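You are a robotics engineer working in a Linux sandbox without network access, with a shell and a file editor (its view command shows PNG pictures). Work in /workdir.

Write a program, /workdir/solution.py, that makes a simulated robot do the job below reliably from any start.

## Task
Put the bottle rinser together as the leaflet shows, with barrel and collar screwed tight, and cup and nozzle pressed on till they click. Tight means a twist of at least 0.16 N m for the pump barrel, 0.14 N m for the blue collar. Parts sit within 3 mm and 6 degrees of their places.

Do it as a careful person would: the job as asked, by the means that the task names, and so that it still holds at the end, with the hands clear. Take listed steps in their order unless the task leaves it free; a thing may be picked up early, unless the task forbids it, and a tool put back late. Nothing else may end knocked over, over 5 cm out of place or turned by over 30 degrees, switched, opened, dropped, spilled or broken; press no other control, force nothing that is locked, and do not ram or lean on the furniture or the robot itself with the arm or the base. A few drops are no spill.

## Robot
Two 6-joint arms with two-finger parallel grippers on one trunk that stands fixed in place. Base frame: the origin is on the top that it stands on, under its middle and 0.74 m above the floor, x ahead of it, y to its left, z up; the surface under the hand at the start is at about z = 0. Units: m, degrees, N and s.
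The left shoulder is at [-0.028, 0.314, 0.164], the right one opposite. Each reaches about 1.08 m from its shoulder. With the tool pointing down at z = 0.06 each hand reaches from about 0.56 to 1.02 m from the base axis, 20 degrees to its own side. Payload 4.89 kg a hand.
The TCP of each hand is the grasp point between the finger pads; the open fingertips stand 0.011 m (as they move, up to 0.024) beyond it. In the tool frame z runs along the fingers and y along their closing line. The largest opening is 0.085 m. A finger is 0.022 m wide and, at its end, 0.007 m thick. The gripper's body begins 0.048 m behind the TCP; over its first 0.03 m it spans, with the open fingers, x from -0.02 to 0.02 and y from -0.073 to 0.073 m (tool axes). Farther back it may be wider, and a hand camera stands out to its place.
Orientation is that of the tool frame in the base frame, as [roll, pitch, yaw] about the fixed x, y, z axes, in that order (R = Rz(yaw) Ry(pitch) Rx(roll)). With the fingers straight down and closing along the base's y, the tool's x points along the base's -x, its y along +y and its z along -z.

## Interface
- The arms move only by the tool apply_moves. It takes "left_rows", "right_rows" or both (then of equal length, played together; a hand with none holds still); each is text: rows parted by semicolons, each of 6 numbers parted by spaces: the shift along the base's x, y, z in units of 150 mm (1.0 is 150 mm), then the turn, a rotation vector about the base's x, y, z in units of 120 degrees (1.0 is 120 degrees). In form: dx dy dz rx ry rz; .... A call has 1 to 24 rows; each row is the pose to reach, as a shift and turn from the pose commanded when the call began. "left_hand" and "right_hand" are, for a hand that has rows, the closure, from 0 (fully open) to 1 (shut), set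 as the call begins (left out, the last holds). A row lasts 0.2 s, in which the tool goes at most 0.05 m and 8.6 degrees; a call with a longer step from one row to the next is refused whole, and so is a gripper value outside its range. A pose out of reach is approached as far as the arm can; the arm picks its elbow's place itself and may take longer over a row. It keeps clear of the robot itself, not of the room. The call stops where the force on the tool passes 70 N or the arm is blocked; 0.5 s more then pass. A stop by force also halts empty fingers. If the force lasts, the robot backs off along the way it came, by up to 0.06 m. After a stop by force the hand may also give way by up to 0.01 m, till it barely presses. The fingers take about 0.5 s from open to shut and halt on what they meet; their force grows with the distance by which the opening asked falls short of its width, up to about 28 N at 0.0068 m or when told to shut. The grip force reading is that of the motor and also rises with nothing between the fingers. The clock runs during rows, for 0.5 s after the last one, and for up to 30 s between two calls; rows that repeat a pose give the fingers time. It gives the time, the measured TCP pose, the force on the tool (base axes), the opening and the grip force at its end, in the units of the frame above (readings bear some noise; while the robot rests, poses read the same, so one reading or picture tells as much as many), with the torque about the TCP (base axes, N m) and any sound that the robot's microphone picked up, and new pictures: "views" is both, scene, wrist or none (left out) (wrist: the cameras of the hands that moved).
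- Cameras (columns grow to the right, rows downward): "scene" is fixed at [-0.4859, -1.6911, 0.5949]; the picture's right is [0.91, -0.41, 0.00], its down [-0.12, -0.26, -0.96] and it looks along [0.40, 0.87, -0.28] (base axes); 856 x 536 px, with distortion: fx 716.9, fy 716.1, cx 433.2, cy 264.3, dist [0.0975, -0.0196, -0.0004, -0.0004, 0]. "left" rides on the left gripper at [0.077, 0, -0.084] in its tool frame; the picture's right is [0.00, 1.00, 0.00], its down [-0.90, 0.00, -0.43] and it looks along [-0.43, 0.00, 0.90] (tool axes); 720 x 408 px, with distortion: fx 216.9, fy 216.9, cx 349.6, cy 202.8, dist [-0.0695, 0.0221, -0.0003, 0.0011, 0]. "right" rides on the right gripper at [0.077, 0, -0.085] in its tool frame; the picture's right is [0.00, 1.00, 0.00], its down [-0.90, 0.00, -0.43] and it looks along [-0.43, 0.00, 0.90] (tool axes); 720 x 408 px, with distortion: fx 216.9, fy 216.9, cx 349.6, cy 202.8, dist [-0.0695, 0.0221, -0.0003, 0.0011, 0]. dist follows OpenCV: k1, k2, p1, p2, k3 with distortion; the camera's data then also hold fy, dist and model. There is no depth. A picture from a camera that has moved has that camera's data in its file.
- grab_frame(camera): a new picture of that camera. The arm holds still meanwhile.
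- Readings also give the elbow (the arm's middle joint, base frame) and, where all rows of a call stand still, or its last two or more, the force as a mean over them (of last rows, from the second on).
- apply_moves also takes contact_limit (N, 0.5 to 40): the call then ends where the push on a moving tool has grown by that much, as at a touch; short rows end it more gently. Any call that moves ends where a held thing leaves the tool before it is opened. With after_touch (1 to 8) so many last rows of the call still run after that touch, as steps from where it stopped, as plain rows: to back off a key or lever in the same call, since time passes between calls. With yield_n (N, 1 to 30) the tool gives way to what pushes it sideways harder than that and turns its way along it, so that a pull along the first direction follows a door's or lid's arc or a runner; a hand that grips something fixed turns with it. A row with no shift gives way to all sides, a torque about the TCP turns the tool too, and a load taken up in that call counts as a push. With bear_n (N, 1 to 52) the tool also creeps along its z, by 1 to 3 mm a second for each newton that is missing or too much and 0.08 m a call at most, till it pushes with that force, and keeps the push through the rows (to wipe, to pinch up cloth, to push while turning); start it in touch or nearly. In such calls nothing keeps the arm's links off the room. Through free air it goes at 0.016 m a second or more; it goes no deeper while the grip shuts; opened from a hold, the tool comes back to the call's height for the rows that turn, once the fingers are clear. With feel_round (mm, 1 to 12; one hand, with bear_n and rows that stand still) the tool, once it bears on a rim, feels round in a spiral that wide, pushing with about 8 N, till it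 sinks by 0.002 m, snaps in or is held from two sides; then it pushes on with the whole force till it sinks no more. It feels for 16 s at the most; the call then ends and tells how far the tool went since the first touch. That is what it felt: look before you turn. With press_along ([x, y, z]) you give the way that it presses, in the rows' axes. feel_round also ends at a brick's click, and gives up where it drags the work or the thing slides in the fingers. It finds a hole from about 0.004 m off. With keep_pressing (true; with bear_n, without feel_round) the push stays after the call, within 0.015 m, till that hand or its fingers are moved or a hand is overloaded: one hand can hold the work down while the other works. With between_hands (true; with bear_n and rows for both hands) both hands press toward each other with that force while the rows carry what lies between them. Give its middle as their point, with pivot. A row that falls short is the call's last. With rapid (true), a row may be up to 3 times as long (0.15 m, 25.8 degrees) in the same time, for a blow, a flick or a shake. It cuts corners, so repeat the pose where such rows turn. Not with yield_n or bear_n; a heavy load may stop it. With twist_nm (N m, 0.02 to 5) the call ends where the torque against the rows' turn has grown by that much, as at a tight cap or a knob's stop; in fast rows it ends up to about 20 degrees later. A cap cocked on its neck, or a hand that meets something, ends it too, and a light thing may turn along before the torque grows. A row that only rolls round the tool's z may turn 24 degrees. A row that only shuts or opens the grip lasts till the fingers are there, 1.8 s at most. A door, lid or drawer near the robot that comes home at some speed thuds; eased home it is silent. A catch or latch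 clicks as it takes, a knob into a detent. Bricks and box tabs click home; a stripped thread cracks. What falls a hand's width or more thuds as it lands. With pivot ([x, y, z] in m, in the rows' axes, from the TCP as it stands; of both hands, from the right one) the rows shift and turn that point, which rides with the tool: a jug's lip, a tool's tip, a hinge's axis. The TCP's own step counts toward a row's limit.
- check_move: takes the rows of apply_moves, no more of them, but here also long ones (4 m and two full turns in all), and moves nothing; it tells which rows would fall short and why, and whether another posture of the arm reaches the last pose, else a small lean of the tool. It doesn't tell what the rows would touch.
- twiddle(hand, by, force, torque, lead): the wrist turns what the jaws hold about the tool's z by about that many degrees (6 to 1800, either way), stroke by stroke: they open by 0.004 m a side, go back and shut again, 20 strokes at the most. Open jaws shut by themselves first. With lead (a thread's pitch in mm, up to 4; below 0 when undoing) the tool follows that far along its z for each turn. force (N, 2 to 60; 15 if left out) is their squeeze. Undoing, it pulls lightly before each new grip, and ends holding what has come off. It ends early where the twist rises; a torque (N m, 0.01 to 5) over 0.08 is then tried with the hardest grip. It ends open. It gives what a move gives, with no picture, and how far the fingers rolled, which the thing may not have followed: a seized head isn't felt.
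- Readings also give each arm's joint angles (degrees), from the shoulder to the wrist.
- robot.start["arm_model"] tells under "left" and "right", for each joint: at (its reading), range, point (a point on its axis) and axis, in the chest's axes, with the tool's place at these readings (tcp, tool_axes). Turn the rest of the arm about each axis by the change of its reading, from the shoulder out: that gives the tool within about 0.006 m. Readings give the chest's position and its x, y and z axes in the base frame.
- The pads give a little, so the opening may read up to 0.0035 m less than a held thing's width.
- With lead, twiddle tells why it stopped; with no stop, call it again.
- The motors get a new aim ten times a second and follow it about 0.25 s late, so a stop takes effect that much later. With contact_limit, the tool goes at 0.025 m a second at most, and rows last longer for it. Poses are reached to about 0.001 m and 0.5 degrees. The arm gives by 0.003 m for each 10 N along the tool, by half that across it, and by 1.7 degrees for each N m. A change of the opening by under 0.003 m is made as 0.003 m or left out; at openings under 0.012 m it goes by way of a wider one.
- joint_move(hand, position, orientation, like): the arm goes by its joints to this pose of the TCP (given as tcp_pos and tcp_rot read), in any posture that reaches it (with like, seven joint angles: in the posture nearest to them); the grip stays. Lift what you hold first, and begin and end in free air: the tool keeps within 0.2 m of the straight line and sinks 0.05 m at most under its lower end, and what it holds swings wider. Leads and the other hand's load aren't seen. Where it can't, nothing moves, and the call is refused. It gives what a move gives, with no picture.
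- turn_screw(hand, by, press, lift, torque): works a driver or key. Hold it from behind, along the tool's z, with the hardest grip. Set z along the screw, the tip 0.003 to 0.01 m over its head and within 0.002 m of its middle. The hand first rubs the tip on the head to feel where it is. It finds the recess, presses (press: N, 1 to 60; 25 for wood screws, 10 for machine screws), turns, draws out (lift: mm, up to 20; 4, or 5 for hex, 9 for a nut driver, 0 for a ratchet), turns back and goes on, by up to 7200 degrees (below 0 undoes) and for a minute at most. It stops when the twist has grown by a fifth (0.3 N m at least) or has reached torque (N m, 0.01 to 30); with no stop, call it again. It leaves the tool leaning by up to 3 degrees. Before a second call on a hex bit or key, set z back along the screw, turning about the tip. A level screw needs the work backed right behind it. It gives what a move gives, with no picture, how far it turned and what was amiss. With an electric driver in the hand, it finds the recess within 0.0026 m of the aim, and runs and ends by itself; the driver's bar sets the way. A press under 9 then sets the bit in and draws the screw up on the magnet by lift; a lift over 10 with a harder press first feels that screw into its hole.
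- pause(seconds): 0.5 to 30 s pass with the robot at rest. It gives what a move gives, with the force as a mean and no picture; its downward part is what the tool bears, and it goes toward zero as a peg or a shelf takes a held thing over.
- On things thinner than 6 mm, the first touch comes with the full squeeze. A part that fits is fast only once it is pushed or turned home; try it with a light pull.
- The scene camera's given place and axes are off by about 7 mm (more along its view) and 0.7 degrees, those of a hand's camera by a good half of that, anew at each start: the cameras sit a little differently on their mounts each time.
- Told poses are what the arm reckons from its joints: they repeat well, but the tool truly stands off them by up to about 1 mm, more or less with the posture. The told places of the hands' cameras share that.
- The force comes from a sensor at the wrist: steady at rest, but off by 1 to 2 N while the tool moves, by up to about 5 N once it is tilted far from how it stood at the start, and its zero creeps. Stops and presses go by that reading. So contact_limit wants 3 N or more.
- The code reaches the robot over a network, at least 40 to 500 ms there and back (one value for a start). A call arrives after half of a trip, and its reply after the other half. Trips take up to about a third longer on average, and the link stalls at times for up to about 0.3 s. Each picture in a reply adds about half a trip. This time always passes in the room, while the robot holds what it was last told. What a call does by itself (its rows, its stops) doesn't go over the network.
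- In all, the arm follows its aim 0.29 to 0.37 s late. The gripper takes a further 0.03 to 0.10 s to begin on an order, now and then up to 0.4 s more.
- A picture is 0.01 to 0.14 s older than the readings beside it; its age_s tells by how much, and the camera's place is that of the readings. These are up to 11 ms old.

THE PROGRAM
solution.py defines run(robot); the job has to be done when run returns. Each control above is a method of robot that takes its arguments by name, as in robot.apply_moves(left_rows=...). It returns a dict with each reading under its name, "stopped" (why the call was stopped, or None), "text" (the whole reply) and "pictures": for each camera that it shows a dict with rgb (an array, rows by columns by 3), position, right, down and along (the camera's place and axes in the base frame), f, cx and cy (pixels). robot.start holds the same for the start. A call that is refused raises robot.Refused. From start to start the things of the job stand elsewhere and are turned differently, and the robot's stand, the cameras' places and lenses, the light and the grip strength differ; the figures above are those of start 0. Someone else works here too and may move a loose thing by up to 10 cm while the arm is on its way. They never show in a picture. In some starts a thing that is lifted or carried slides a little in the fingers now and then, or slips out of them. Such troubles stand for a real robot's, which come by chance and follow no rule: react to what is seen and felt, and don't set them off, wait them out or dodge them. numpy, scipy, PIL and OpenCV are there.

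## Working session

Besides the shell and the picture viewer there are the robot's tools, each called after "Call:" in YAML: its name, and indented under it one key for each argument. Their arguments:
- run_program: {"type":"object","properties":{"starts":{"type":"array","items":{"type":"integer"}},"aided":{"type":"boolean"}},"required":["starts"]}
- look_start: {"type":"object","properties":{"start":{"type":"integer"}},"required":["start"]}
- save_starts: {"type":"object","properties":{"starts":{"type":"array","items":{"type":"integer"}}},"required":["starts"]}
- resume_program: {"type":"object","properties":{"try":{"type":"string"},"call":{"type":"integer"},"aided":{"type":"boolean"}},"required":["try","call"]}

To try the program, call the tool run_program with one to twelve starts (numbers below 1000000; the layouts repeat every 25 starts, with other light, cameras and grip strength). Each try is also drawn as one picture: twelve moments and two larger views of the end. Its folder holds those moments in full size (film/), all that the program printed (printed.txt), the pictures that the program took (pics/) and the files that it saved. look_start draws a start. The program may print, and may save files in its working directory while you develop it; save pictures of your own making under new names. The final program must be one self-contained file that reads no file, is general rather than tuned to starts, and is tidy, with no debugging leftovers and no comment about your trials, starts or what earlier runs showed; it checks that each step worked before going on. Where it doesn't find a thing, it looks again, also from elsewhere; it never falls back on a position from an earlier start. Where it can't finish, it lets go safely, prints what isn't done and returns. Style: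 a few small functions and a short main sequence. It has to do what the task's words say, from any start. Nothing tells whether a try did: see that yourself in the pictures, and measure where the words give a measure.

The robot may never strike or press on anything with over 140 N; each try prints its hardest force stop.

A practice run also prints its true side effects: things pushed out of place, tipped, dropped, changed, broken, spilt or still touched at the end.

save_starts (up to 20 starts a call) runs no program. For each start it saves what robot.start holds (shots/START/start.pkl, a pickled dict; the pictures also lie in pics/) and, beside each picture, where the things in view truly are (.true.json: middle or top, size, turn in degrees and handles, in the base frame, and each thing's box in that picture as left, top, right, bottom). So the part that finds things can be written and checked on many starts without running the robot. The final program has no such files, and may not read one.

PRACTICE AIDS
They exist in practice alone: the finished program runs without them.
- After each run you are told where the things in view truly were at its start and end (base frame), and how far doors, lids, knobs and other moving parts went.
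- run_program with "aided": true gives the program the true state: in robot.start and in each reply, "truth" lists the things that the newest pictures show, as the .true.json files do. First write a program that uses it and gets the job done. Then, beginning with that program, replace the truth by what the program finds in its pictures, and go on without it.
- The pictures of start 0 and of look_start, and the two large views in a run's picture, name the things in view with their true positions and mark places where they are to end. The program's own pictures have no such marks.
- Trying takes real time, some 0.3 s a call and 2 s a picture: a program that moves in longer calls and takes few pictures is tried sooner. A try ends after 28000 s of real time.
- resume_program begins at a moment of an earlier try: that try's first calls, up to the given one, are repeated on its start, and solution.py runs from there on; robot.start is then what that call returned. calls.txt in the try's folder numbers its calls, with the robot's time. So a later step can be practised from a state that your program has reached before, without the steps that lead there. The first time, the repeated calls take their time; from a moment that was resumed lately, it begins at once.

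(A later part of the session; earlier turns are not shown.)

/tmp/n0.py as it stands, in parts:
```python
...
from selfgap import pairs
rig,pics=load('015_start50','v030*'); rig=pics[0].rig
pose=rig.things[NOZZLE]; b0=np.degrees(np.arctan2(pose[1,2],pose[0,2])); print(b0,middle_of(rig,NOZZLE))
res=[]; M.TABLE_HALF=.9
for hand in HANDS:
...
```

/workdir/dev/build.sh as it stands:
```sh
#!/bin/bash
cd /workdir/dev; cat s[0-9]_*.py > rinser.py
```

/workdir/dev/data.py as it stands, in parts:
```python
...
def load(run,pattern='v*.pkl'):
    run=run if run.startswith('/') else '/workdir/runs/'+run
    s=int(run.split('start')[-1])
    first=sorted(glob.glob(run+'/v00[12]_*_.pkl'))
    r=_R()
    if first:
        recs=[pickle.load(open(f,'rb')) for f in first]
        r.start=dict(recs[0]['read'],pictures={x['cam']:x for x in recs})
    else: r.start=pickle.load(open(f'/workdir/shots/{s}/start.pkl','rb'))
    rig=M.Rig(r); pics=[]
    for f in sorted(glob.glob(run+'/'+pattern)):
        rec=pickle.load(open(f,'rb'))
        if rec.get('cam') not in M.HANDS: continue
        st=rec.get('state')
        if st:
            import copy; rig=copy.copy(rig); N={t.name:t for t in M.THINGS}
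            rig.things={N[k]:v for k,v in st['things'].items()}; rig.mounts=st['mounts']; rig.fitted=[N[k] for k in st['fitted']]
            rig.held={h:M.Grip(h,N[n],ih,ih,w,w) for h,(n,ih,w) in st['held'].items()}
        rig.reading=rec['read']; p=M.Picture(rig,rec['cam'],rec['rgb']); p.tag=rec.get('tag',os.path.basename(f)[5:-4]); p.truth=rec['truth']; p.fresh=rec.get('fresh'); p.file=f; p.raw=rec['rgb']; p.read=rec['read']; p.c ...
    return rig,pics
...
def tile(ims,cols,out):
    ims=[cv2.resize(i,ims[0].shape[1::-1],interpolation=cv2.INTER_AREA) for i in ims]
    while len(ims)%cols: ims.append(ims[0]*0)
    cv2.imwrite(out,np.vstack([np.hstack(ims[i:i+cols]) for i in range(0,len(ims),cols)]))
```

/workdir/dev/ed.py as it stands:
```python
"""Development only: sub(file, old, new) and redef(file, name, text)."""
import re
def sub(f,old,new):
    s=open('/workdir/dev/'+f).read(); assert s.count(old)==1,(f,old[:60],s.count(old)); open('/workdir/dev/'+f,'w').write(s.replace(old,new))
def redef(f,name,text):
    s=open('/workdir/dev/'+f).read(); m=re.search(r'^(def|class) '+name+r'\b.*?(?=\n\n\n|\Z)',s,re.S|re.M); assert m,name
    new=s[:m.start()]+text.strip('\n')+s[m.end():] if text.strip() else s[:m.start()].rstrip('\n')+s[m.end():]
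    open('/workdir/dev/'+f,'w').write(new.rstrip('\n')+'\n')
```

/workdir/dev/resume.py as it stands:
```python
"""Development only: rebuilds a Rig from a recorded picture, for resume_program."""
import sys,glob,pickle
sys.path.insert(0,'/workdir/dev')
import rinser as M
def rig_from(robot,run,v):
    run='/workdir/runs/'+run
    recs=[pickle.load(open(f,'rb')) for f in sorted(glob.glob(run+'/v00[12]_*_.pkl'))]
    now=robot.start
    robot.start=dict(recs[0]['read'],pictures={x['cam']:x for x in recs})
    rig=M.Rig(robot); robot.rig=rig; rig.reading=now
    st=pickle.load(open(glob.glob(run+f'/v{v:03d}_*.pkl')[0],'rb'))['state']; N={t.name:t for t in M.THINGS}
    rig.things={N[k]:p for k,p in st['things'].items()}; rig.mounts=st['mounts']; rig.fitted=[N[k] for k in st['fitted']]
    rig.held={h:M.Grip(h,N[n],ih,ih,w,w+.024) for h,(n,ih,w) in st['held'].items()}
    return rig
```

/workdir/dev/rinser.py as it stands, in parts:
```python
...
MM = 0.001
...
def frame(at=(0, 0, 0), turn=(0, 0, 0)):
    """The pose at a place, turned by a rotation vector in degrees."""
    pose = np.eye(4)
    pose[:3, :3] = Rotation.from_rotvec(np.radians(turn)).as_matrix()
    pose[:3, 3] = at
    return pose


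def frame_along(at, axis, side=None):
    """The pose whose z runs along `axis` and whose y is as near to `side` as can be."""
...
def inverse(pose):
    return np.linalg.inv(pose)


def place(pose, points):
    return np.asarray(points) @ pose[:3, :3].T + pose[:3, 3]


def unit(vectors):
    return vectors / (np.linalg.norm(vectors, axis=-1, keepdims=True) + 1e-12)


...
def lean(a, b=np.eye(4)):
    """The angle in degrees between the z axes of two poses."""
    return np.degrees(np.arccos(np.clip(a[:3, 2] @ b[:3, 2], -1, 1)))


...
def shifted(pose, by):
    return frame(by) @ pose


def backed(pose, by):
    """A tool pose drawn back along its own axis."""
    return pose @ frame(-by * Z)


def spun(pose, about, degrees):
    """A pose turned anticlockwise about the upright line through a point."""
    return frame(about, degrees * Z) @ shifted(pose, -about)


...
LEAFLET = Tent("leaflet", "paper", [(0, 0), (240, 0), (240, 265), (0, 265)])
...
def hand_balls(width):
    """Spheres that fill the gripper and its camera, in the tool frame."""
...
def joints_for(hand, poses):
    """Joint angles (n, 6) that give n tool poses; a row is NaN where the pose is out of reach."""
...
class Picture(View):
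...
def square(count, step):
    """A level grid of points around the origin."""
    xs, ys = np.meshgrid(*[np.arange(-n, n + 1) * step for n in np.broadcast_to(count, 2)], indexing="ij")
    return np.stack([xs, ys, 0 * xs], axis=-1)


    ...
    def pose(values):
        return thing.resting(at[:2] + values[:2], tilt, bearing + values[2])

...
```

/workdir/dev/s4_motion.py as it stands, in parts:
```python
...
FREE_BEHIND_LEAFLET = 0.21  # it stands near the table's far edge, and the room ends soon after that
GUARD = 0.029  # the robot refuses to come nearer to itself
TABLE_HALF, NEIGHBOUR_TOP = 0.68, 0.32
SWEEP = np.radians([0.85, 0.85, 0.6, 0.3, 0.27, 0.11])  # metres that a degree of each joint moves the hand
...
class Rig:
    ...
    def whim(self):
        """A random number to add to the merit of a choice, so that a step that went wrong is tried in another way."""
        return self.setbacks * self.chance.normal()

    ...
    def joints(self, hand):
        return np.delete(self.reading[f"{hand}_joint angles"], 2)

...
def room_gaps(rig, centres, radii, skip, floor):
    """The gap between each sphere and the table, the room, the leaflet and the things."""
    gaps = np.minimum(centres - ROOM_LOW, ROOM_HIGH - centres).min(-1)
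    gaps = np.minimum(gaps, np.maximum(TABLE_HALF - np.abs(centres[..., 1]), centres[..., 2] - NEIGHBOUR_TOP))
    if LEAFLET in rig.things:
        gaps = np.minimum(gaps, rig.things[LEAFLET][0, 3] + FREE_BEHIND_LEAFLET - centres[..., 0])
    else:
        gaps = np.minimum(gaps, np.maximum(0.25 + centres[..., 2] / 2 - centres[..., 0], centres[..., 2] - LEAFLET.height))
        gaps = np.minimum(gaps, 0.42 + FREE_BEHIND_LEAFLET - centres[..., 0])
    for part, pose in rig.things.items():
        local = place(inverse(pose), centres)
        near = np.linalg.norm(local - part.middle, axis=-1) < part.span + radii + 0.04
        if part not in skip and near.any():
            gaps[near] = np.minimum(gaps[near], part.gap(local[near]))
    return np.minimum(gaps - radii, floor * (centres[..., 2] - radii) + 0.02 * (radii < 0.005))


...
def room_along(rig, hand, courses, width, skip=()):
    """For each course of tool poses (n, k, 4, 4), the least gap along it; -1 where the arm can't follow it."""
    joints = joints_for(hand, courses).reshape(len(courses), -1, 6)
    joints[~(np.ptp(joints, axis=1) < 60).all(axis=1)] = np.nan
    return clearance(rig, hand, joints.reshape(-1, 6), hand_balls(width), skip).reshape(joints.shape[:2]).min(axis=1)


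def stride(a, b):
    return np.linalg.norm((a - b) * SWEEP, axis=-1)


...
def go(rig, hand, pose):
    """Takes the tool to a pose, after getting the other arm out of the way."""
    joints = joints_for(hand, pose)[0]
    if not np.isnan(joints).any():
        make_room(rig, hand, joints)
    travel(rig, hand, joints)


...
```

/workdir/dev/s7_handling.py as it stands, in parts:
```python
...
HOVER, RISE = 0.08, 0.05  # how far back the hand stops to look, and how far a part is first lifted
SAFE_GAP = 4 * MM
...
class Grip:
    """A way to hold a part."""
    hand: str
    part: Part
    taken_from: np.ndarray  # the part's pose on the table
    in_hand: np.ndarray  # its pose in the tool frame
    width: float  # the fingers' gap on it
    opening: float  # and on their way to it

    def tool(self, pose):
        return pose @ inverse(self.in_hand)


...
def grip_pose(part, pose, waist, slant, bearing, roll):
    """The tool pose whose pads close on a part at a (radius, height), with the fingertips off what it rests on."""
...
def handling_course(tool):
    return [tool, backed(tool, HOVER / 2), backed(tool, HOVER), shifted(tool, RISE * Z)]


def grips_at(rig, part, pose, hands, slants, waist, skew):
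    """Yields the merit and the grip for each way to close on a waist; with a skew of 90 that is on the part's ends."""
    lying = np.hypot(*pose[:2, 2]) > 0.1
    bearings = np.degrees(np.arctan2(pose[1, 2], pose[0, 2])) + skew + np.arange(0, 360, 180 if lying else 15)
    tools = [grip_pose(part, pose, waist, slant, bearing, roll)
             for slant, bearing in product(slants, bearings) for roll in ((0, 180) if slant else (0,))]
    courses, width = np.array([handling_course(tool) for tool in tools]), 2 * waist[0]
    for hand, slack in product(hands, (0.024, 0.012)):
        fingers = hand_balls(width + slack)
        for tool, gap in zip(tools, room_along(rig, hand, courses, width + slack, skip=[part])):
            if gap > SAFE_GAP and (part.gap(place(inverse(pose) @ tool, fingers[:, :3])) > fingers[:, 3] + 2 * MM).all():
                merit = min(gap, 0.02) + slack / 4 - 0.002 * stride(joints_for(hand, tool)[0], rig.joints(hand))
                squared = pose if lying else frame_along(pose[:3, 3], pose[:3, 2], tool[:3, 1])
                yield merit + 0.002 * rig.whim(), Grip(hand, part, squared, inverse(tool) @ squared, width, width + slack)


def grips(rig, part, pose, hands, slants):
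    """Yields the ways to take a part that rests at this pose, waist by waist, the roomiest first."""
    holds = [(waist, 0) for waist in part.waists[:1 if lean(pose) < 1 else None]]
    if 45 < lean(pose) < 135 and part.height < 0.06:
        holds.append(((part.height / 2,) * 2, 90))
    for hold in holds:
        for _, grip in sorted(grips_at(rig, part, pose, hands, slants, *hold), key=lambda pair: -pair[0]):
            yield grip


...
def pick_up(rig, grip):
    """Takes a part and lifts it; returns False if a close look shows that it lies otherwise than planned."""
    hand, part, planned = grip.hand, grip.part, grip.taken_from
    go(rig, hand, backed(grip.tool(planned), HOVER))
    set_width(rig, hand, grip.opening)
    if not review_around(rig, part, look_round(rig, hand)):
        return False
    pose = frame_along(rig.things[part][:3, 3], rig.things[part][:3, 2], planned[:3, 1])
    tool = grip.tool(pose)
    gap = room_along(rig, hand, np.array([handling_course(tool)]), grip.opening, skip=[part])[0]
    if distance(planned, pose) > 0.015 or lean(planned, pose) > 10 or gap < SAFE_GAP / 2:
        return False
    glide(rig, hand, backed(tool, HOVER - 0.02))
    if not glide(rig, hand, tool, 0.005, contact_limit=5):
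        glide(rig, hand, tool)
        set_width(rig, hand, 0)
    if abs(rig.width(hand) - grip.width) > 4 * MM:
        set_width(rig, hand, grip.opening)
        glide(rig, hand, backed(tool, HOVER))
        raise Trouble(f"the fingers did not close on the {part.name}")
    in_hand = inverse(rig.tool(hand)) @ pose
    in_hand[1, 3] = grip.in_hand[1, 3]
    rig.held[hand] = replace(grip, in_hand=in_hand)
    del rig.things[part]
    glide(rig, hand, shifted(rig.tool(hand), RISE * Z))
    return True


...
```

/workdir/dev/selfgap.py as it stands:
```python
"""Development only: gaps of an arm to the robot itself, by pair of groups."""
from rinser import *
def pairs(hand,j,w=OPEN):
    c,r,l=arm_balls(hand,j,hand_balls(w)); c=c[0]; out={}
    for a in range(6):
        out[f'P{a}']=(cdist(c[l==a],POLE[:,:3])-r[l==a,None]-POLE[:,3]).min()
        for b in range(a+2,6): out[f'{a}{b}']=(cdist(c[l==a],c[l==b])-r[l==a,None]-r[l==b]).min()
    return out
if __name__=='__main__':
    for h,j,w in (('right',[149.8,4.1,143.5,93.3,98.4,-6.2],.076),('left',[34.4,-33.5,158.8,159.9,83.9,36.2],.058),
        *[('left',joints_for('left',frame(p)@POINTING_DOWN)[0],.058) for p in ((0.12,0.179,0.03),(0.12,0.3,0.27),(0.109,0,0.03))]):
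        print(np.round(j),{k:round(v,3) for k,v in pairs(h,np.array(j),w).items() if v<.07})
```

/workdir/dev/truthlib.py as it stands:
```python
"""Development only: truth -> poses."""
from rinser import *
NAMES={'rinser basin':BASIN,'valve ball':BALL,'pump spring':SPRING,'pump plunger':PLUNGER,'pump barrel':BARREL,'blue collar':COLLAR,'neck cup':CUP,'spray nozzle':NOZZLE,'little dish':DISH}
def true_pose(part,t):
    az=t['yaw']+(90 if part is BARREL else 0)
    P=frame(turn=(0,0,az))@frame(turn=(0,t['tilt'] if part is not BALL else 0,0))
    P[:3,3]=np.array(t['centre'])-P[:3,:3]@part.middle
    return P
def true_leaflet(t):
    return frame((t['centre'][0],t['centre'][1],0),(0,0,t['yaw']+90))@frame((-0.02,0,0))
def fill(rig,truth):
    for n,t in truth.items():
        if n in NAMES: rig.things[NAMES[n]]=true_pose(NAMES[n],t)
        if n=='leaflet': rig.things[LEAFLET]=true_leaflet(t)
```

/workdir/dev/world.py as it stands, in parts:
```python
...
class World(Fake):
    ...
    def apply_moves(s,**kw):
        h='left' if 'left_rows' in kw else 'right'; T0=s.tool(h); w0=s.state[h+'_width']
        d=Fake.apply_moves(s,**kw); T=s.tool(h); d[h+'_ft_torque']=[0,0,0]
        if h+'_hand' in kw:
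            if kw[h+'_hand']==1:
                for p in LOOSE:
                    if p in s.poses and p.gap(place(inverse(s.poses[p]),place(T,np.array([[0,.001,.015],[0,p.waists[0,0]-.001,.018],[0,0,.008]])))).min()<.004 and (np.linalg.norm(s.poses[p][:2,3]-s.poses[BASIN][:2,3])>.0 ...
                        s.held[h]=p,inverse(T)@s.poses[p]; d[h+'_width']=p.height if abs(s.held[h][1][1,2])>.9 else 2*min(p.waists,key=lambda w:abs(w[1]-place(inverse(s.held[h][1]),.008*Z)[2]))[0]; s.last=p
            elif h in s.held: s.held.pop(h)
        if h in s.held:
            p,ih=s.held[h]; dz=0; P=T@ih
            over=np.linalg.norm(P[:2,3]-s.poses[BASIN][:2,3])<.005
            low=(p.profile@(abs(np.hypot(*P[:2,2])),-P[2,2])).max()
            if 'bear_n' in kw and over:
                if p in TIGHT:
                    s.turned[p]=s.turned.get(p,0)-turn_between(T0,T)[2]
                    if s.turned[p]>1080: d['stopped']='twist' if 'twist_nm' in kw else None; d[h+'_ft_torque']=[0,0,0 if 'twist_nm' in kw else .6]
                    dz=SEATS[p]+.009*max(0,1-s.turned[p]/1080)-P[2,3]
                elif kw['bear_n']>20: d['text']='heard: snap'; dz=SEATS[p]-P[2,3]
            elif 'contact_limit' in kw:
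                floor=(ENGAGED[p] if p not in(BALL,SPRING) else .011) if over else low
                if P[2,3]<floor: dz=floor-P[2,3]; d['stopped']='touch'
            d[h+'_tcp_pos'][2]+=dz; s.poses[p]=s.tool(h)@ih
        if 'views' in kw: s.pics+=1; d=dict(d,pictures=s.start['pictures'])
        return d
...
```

```bash
cd /workdir/dev; export OMP_NUM_THREADS=1; cat > /tmp/nb.py <<'E'
import sys; sys.path.insert(0,'/workdir/dev')
from data import *
rig,pics=load('015_start63','v0[01]*'); 
ims=[p.raw[:,:,::-1] for p in pics if p.file[-12:-4] ][:10]
tile([ims[i] for i in (0,5,8,9)],2,'/tmp/nb.png')
E
python /tmp/nb.py
```

```text
(no output)
```

View /tmp/nb.png

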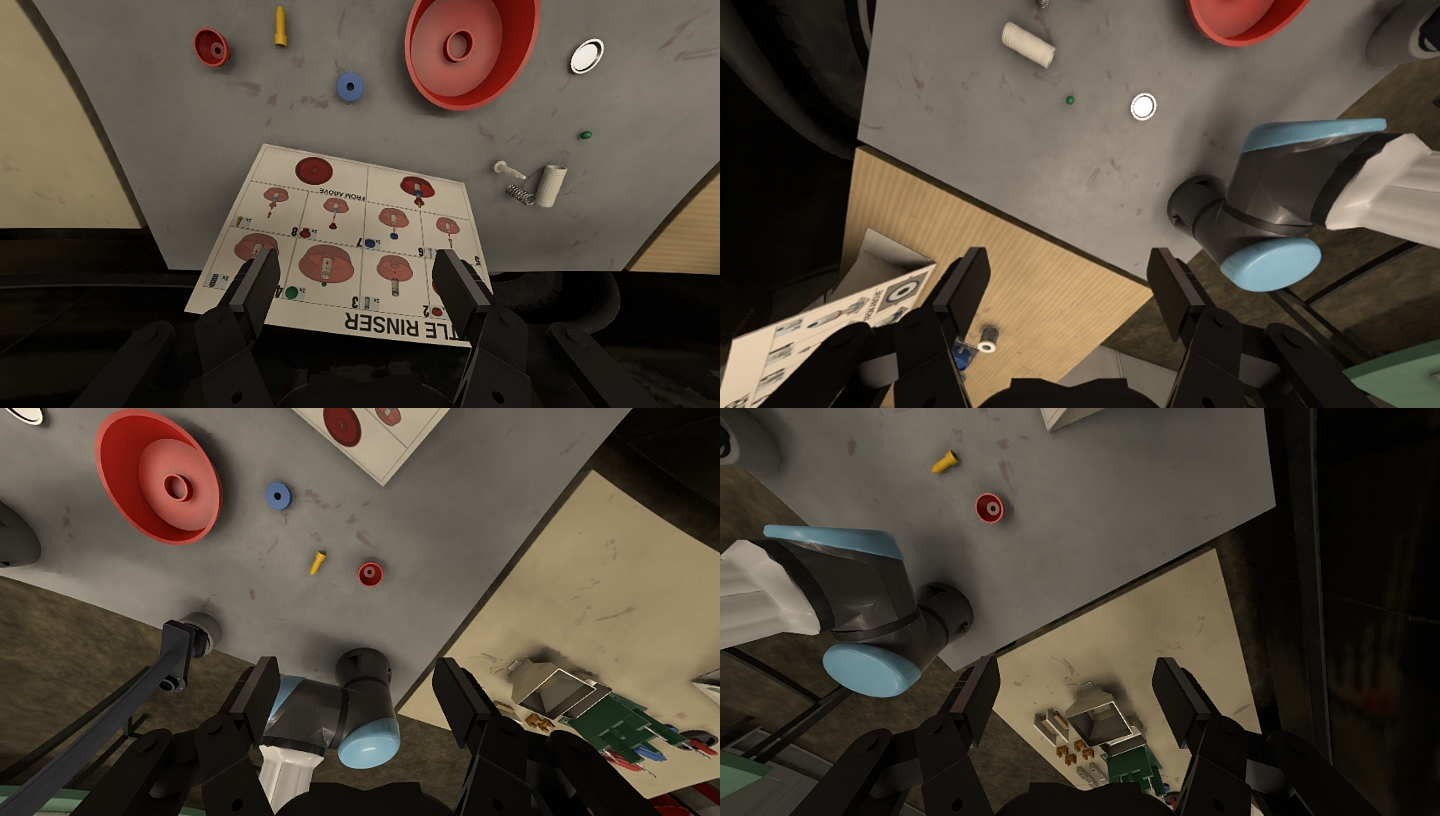

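```bash
cd /workdir/dev; export OMP_NUM_THREADS=1; cat > /tmp/e2.py <<'E'
import sys; sys.path.insert(0,'/workdir/dev')
from ed import *
f='s4_motion.py'
sub(f,"TABLE_HALF, NEIGHBOUR_TOP = 0.68, 0.32","LEFT_END, RIGHT_END, NEIGHBOUR_TOP = 0.68, -0.75, 0.32  # beyond these stand things on other tables")
sub(f,"""    gaps = np.minimum(gaps, np.maximum(TABLE_HALF - np.abs(centres[..., 1]), centres[..., 2] - NEIGHBOUR_TOP))
""","""    x, y, z = np.moveaxis(centres, -1, 0)
    gaps = np.minimum(gaps, np.maximum(np.minimum(LEFT_END - y, y - RIGHT_END), z - NEIGHBOUR_TOP))
""")
sub(f,"FREE_BEHIND_LEAFLET - centres[..., 0])\n    else","FREE_BEHIND_LEAFLET - x)\n    else")
sub(f,"""        gaps = np.minimum(gaps, np.maximum(0.25 + centres[..., 2] / 2 - centres[..., 0], centres[..., 2] - LEAFLET.height))
        gaps = np.minimum(gaps, 0.42 + FREE_BEHIND_LEAFLET - centres[..., 0])
""","""        gaps = np.minimum.reduce([gaps, np.maximum(0.25 + z / 2 - x, z - LEAFLET.height), 0.42 + FREE_BEHIND_LEAFLET - x])
""")
sub(f,"floor * (centres[..., 2] - radii)","floor * (z - radii)")
f='s7_handling.py'
sub(f,"""    in_hand: np.ndarray  # its pose in the tool frame
""","""    swivel: np.ndarray  # how it turns there, in its own frame, as the fingers close
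    in_hand: np.ndarray  # its pose in the tool frame
""")
redef(f,'grips_at','''
def grips_at(rig, part, pose, hands, slants, waist, skew):
    """Yields the merit and the grip for each way to close on a waist, that many degrees out of square."""
    lying, gripped = np.hypot(*pose[:2, 2]) > 0.1, spun(pose, place(pose, waist[1] * Z), skew)
    bearings = np.degrees(np.arctan2(gripped[1, 2], gripped[0, 2])) + np.arange(0, 360, 180 if lying else 15)
    tools = [grip_pose(part, gripped, waist, slant, bearing, roll)
             for slant, bearing in product(slants, bearings) for roll in ((0, 180) if slant else (0,))]
    courses, width, swivel = np.array([handling_course(tool) for tool in tools]), 2 * waist[0], inverse(pose) @ gripped
    for hand, slack in product(hands, (0.024, 0.012)):
        fingers = hand_balls(width + slack)
        for tool, gap in zip(tools, room_along(rig, hand, courses, width + slack, skip=[part])):
            if gap > SAFE_GAP and (part.gap(place(inverse(pose) @ tool, fingers[:, :3])) > fingers[:, 3] + 2 * MM).all():
                merit = min(gap, 0.02) + slack / 4 - 0.002 * stride(joints_for(hand, tool)[0], rig.joints(hand))
                squared = pose if lying else frame_along(pose[:3, 3], pose[:3, 2], tool[:3, 1])
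                grip = Grip(hand, part, squared, swivel, inverse(tool) @ squared @ swivel, width, width + slack)
                yield merit + 0.002 * rig.whim(), grip
''')
redef(f,'grips','''
def grips(rig, part, pose, hands, slants):
    """Yields the ways to take a part that rests at this pose: square ones first, and of those the roomiest."""
    skews, waists = (0, 20, -20) if 45 < lean(pose) < 135 else [0], part.waists[:1 if lean(pose) < 1 else None]
    for skew, waist in product(skews, waists):
        for _, grip in sorted(grips_at(rig, part, pose, hands, slants, waist, skew), key=lambda pair: -pair[0]):
            yield grip
''')
sub(f,"go(rig, hand, backed(grip.tool(planned), HOVER))","go(rig, hand, backed(grip.tool(planned @ grip.swivel), HOVER))")
sub(f,"    tool = grip.tool(pose)\n    gap","    tool = grip.tool(pose @ grip.swivel)\n    gap")
sub(f,"in_hand = inverse(rig.tool(hand)) @ pose\n","in_hand = inverse(rig.tool(hand)) @ pose @ grip.swivel\n")
sub('data.py',"M.Grip(h,N[n],ih,ih,w,w)","M.Grip(h,N[n],ih,np.eye(4),ih,w,w)")
sub('resume.py',"M.Grip(h,N[n],ih,ih,w,w+.024)","M.Grip(h,N[n],ih,M.np.eye(4),ih,w,w+.024)")
sub('world.py',"s.held[h]=p,inverse(T)@s.poses[p];","""ih=inverse(T)@s.poses[p]; a=ih[:3,2]; c=place(ih,place(inverse(ih),.008*Z)*Z); ih=frame(c*(1,0,1),np.degrees(np.cross(a,unit(a*(1,0,1)))*1.02))@shifted(ih,-c) if abs(a[1])>.1 else ih
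                        s.held[h]=p,ih;""")
E
python /tmp/e2.py; ./build.sh; (python world.py q 0 2 4 6 8 10 12 14 16 18 20 22 24 > /tmp/w0.txt 2>&1 &) ; timeout 560 python world.py q 17 19 23 1 3 5 7 9 11 13 15 21 > /tmp/w1.txt 2>&1; sleep 5; cat /tmp/w0.txt /tmp/w1.txt; grep move /tmp/dry0.txt /tmp/dry11.txt | head -40
```

```text
0 sim 865.9 calls 399 pics 66 cpu 19 moves 19
2 sim 633.3 calls 291 pics 56 cpu 5 moves 16
4 sim 673.3 calls 309 pics 60 cpu 5 moves 17
6 sim 721.7 calls 321 pics 60 cpu 6 moves 17
8 sim 680.6 calls 312 pics 60 cpu 8 moves 17
10 sim 691.4 calls 304 pics 57 cpu 7 moves 16
12 sim 639.3 calls 293 pics 57 cpu 5 moves 16
14 sim 655.3 calls 297 pics 57 cpu 5 moves 16
16 sim 631.3 calls 293 pics 57 cpu 4 moves 16
18 sim 684.7 calls 313 pics 60 cpu 5 moves 17
20 sim 651.5 calls 295 pics 57 cpu 5 moves 16
22 sim 690.2 calls 316 pics 60 cpu 7 moves 17
24 sim 701.6 calls 318 pics 60 cpu 5 moves 17
17 sim 731.2 calls 332 pics 63 cpu 9 moves 18
19 sim 650.8 calls 294 pics 57 cpu 6 moves 16
23 sim 692.3 calls 305 pics 57 cpu 7 moves 16
1 sim 676.3 calls 311 pics 60 cpu 6 moves 17
3 sim 714.0 calls 316 pics 60 cpu 7 moves 17
5 sim 645.9 calls 295 pics 57 cpu 5 moves 16
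7 sim 694.5 calls 315 pics 60 cpu 8 moves 17
9 sim 679.7 calls 311 pics 60 cpu 8 moves 17
11 sim 113.4 calls 50 pics 20 cpu 2 moves 0
   Trying again: no hand can get at the nozzle.
   Trying again: no hand can get at the nozzle.
   Trying again: no hand can get at the nozzle.
   Trying again: no hand can get at the nozzle.
   Trying again: no hand can get at the nozzle.
   Trying again: no hand can get at the nozzle.
   Trying again: no hand can get at the nozzle.
   Stopped: the nozzle could not be fitted. Not fitted: barrel, ball, spring, plunger, collar, cup, nozzle.
13 sim 642.7 calls 295 pics 57 cpu 5 moves 16
15 sim 679.5 calls 311 pics 60 cpu 6 moves 17
21 sim 674.1 calls 301 pics 57 cpu 17 moves 16
/tmp/dry0.txt:move nozzle right ['left', 'right'] slant 45 0.043 (array([ 0.23 , -0.064,  0.01 ]), 94)
/tmp/dry0.txt:move nozzle left ['left', 'right'] slant 33 0.038 (array([ 0.225, -0.09 ,  0.   ]), 0)
/tmp/dry0.txt:move nozzle left ['left', 'right'] slant 0 0.038 None
/tmp/dry0.txt:move cup left ['left', 'right'] slant 0 0.074 None
/tmp/dry0.txt:move collar right ['left', 'right'] slant 20 0.069 (array([0.26, 0.05, 0.  ]), 0)
/tmp/dry0.txt:move collar right ['left', 'right'] slant 0 0.069 None
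/tmp/dry0.txt:move plunger right ['left', 'right'] slant 55 0.036 (array([0.4 , 0.05, 0.  ]), 0)
/tmp/dry0.txt:move plunger right ['left', 'right'] slant 0 0.036 None
/tmp/dry0.txt:move spring right ['left', 'right'] slant 0 0.048 None
/tmp/dry0.txt:move ball right ['left', 'right'] slant 0 0.04 None
/tmp/dry0.txt:move barrel right ['left', 'right'] slant 33 0.058 (array([ 0.4 ,  0.19, -0.  ]), 0)
/tmp/dry0.txt:move barrel right ['left', 'right'] slant 0 0.058 None
/tmp/dry0.txt:move barrel right ['left', 'right'] slant 0 0.058 None
/tmp/dry0.txt:move ball right ['left', 'right'] slant 0 0.04 None
/tmp/dry0.txt:move spring right ['left', 'right'] slant 0 0.048 None
/tmp/dry0.txt:move plunger right ['left', 'right'] slant 0 0.036 None
/tmp/dry0.txt:move collar right ['left', 'right'] slant 0 0.069 None
/tmp/dry0.txt:move cup left ['left', 'right'] slant 0 0.074 None
/tmp/dry0.txt:move nozzle left ['left', 'right'] slant 0 0.038 None
```

```bash
cd /workdir/dev; export OMP_NUM_THREADS=1; sed -i "s/load('015_start50','v030\*')/load('015_start61','v023*')/; s/; M.TABLE_HALF=.9//; s/\[:45\]/[:25]/" /tmp/n0.py; python /tmp/n0.py | sed 's/np.float64//g'; python -c "
import json;print({k:v['centre'] for k,v in json.load(open('layouts.json'))['11'].items()})"
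```

```text
-55.557915829438365 [ 0.15170133 -0.3360736   0.00832293]
6.4 right 0.007 110 33 180 [23.0, -16.0, 154.0, 109.0, 107.0, 152.0] 05 35 ((-0.54), None)
6.4 left 0.007 110 33 180 [64.0, 40.0, 97.0, 154.0, 61.0, -58.0] P2 80 ((-0.34), None)
6.2 right 0.007 110 45 0 [27.0, -2.0, 148.0, 104.0, 109.0, -20.0] 05 35 ((-0.51), None)
6.2 left 0.007 110 45 0 [60.0, 42.0, 102.0, 167.0, 50.0, 123.0] P2 91 ((-0.34), None)
5.4 left 0.007 100 33 180 [63.0, 41.0, 94.0, 145.0, 59.0, -70.0] P2 82 ((-0.35), None)
5.2 right 0.007 100 45 0 [21.0, -3.0, 148.0, 103.0, 106.0, -17.0] 05 34 ((-0.5), None)
5.2 left 0.007 100 45 0 [59.0, 43.0, 98.0, 154.0, 47.0, 109.0] P2 95 ((-0.35), None)
3.1 right 0.007 120 55 0 [36.0, 7.0, 144.0, 100.0, 113.0, -17.0] 05 32 ((-0.5), None)
3.1 right 0.007 120 33 180 [28.0, -16.0, 155.0, 111.0, 109.0, 148.0] 05 32 ((-0.56), None)
3.1 left 0.007 120 33 180 [65.0, 39.0, 100.0, 162.0, 65.0, -46.0] P2 76 ((-0.34), None)
2.9 right 0.007 120 45 180 [33.0, -3.0, 149.0, 106.0, 112.0, 157.0] 05 32 ((-0.52), None)
2.9 right 0.007 120 45 0 [33.0, -3.0, 149.0, 106.0, 112.0, -23.0] 05 32 ((-0.52), None)
2.9 left 0.007 120 45 180 [62.0, 42.0, 105.0, 178.0, 55.0, -44.0] P3 67 ((-0.34), None)
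2.9 left 0.007 120 45 0 [62.0, 42.0, 105.0, 178.0, 55.0, 136.0] P3 67 ((-0.34), None)
2.9 left 0.007 120 33 0 [65.0, 39.0, 100.0, 162.0, 65.0, 134.0] P2 76 ((-0.35), None)
2.7 left 0.007 100 33 0 [63.0, 41.0, 94.0, 145.0, 59.0, 110.0] P2 82 ((-0.35), None)
2.6 left 0.007 110 33 0 [64.0, 40.0, 97.0, 154.0, 61.0, 122.0] P2 80 ((-0.35), None)
2.2 right 0.007 100 33 180 [17.0, -16.0, 154.0, 108.0, 104.0, 157.0] 05 34 ((-0.52), None)
2.2 left 0.007 90 33 180 [62.0, 42.0, 90.0, 136.0, 57.0, -82.0] P2 82 ((-0.36), None)
2.2 left 0.007 90 33 0 [62.0, 42.0, 90.0, 136.0, 57.0, 98.0] P2 82 ((-0.36), None)
2.0 right 0.007 90 45 0 [15.0, -3.0, 148.0, 102.0, 103.0, -14.0] 05 31 ((-0.5), None)
2.0 left 0.007 90 45 0 [59.0, 43.0, 92.0, 139.0, 45.0, 95.0] P2 96 ((-0.35), None)
1.4 left 0.007 120 20 180 [68.0, 39.0, 92.0, 146.0, 75.0, -45.0] P2 65 ((-0.35), None)
1.4 left 0.007 90 20 180 [67.0, 41.0, 85.0, 131.0, 70.0, -78.0] P2 65 ((-0.36), None)
1.3 left 0.007 110 20 180 [68.0, 40.0, 91.0, 141.0, 73.0, -56.0] P2 66 ((-0.35), None)

-4.8 right 0.007 160 55 0 [58.0, 4.0, 150.0, 110.0, 126.0, -31.0] 05 24 ((-0.52), None)
-4.8 left 0.007 160 33 180 [73.0, 40.0, 103.0, 176.0, 89.0, -2.0] P3 50 ((-0.34), None)
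-4.9 right 0.007 160 65 0 [61.0, 14.0, 145.0, 102.0, 128.0, -22.0] 05 25 ((-0.5), None)
-4.9 right 0.007 160 45 180 [54.0, -6.0, 155.0, 116.0, 123.0, 139.0] 05 24 ((-0.58), None)
-4.9 right 0.007 160 45 0 [54.0, -6.0, 155.0, 116.0, 123.0, -41.0] 05 24 ((-0.58), None)
-4.9 left 0.007 160 45 180 [73.0, 44.0, 108.0, 196.0, 88.0, -2.0] P3 -2 ((-0.34), None)
-5.0 right 0.007 170 55 0 [64.0, 3.0, 153.0, 114.0, 129.0, -35.0] 05 24 ((-0.54), None)
-5.8 right 0.007 170 45 180 [58.0, -8.0, 158.0, 121.0, 126.0, 133.0] 05 23 ((-0.6), None)
-5.8 right 0.007 170 45 0 [58.0, -8.0, 158.0, 121.0, 126.0, -47.0] 05 23 ((-0.6), None)
-7.6 right 0.038 160 65 0 [56.0, 12.0, 150.0, 107.0, 133.0, -25.0] 05 21 ((-0.5), None)
-7.6 right 0.007 170 55 180 [64.0, 3.0, 153.0, 114.0, 129.0, 145.0] 05 24 ((-0.54), None)
-7.6 right 0.007 160 55 180 [58.0, 4.0, 150.0, 110.0, 126.0, 149.0] 05 24 ((-0.52), None)
-8.4 left 0.007 160 20 180 [73.0, 39.0, 95.0, 154.0, 89.0, -2.0] P2 53 ((-0.35), None)
-8.9 right 0.038 160 55 180 [52.0, 2.0, 154.0, 115.0, 130.0, 144.0] 05 20 ((-0.54), None)
-8.9 right 0.038 160 55 0 [52.0, 2.0, 154.0, 115.0, 130.0, -36.0] 05 20 ((-0.54), None)
{'rinser basin': [0.332, -0.159, 0.026], 'valve ball': [0.136, -0.133, 0.008], 'pump spring': [0.271, -0.014, 0.03], 'pump plunger': [0.236, 0.095, 0.041], 'pump barrel': [0.518, 0.042, 0.017], 'blue collar': [0.395, -0.312, 0.01], 'neck cup': [0.384, -0.506, 0.018], 'spray nozzle': [0.152, -0.335, 0.008], 'leaflet': [0.631, -0.434, 0.133], 'little dish': [0.31, 0.12, 0.004]}
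```

```bash
cd /workdir/dev; export OMP_NUM_THREADS=1; cat > /tmp/e3.py <<'E'
import sys; sys.path.insert(0,'/workdir/dev')
from ed import *
f='s7_handling.py'
sub(f,'''that many degrees out of square."""
    lying, gripped = np.hypot(*pose[:2, 2]) > 0.1, spun(pose, place(pose, waist[1] * Z), skew)
    bearings = np.degrees(np.arctan2(gripped[1, 2], gripped[0, 2])) + np.arange(0, 360, 180 if lying else 15)
''','''that many degrees out of square (90: end to end)."""
    lying, gripped = np.hypot(*pose[:2, 2]) > 0.1, spun(pose, place(pose, waist[1] * Z), np.fmod(skew, 90))
    bearings = np.degrees(np.arctan2(pose[1, 2], pose[0, 2])) + skew + np.arange(0, 360, 180 if lying else 15)
''')
redef(f,'grips','''
def grips(rig, part, pose, hands, slants):
    """Yields the ways to take a part that rests at this pose: square ones first, and of those the roomiest."""
    holds = [(waist, 0) for waist in part.waists[:1 if lean(pose) < 1 else None]]
    if 45 < lean(pose) < 135:
        holds += product(part.waists, (20, -20))
        holds += [((part.height / 2,) * 2, 90)] if part.height < 0.06 else []
    for hold in holds:
        for _, grip in sorted(grips_at(rig, part, pose, hands, slants, *hold), key=lambda pair: -pair[0]):
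            yield grip
''')
sub('world.py',"if abs(a[1])>.1 else ih","if .9>abs(a[1])>.1 else ih")
E
python /tmp/e3.py; ./build.sh; (BLIND=1 python world.py q 0 2 4 6 8 10 12 14 16 18 20 22 24 > /tmp/w0.txt 2>&1 &) ; BLIND=1 timeout 560 python world.py q 17 19 23 1 3 5 7 9 11 13 15 21 > /tmp/w1.txt 2>&1; sleep 15; cat /tmp/w0.txt /tmp/w1.txt; grep 'move barrel' /tmp/dry6.txt /tmp/dry11.txt | head -40
```

```text
0 sim 865.9 calls 399 pics 66 cpu 19 moves 19
2 sim 736.6 calls 338 pics 64 cpu 9 moves 19
4 sim 786.1 calls 357 pics 68 cpu 8 moves 20
6 sim 718.8 calls 320 pics 60 cpu 6 moves 17
8 sim 736.9 calls 337 pics 65 cpu 10 moves 19
10 sim 745.5 calls 339 pics 65 cpu 7 moves 19
12 sim 732.7 calls 335 pics 65 cpu 8 moves 19
14 sim 735.6 calls 338 pics 65 cpu 7 moves 19
16 sim 746.2 calls 338 pics 65 cpu 7 moves 19
18 sim 765.5 calls 351 pics 67 cpu 8 moves 20
20 sim 776.2 calls 346 pics 65 cpu 10 moves 19
22 sim 784.2 calls 358 pics 68 cpu 10 moves 20
24 sim 789.1 calls 359 pics 68 cpu 8 moves 20
17 sim 814.3 calls 375 pics 71 cpu 18 moves 21
19 sim 729.3 calls 333 pics 65 cpu 10 moves 19
23 sim 793.8 calls 360 pics 68 cpu 9 moves 20
1 sim 737.6 calls 336 pics 65 cpu 8 moves 19
3 sim 807.2 calls 358 pics 68 cpu 11 moves 20
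5 sim 729.0 calls 334 pics 65 cpu 8 moves 19
7 sim 813.1 calls 363 pics 67 cpu 12 moves 20
9 sim 777.2 calls 354 pics 68 cpu 10 moves 20
11 sim 795.7 calls 361 pics 68 cpu 9 moves 20
13 sim 733.5 calls 335 pics 64 cpu 7 moves 19
15 sim 762.5 calls 349 pics 67 cpu 10 moves 20
21 sim 673.7 calls 301 pics 57 cpu 15 moves 16
/tmp/dry6.txt:move barrel right ['left', 'right'] slant 33 0.058 (array([ 0.33 , -0.055, -0.   ]), 0)
/tmp/dry6.txt:move barrel right ['left', 'right'] slant 0 0.058 None
/tmp/dry6.txt:move barrel right ['left', 'right'] slant 0 0.058 None
/tmp/dry11.txt:move barrel left ['left', 'right'] slant 33 0.058 (array([ 0.54, -0.09, -0.  ]), 0)
/tmp/dry11.txt:move barrel left ['left', 'right'] slant 0 0.058 None
/tmp/dry11.txt:move barrel left ['left', 'right'] slant 0 0.058 None
/tmp/dry11.txt:move barrel left ['left', 'right'] slant 33 0.058 (array([ 0.547, -0.048,  0.017]), 90)
/tmp/dry11.txt:move barrel left ['left', 'right'] slant 33 0.058 (array([ 0.54, -0.09, -0.  ]), 0)
/tmp/dry11.txt:move barrel left ['left', 'right'] slant 0 0.058 None
```

```bash
cd /workdir && ls dev runs && wc -l dev/s[0-9]_*.py
```

```text
dev:
__pycache__
build.sh
bundle.pkl
bundle.py
data.py
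ed.py
fake.py
inhand.py
kin.py
layouts.json
layouts.py
merge_truth.py
mont.py
patch.py
rec.py
resume.py
rinser.py
s1_geometry.py
s2_things.py
s3_robot.py
s4_motion.py
s5_pictures.py
s6_looking.py
s7_handling.py
s8_job.py
selfgap.py
t_close.py
t_find.py
truthlib.py
world.py
wrapper.py
xlib.py

runs:
003_start1
004_start1
005_start1
006_start1
007_start1
008_start1
009_start1
010_start1
011_start0
011_start17
011_start19
011_start8
013_start25
013_start27
013_start28
013_start29
013_start30
013_start31
013_start32
013_start34
013_start35
013_start36
013_start43
013_start48
014_start51
014_start54
014_start55
014_start60
014_start62
014_start64
015_start50
015_start52
015_start53
015_start56
015_start57
015_start58
015_start59
015_start61
015_start63
015_start65
015_start66
015_start67
016_start50
017_start53
018_start1
   89 dev/s1_geometry.py
  136 dev/s2_things.py
   90 dev/s3_robot.py
  246 dev/s4_motion.py
  263 dev/s5_pictures.py
  185 dev/s6_looking.py
  232 dev/s7_handling.py
  179 dev/s8_job.py
 1420 total
```

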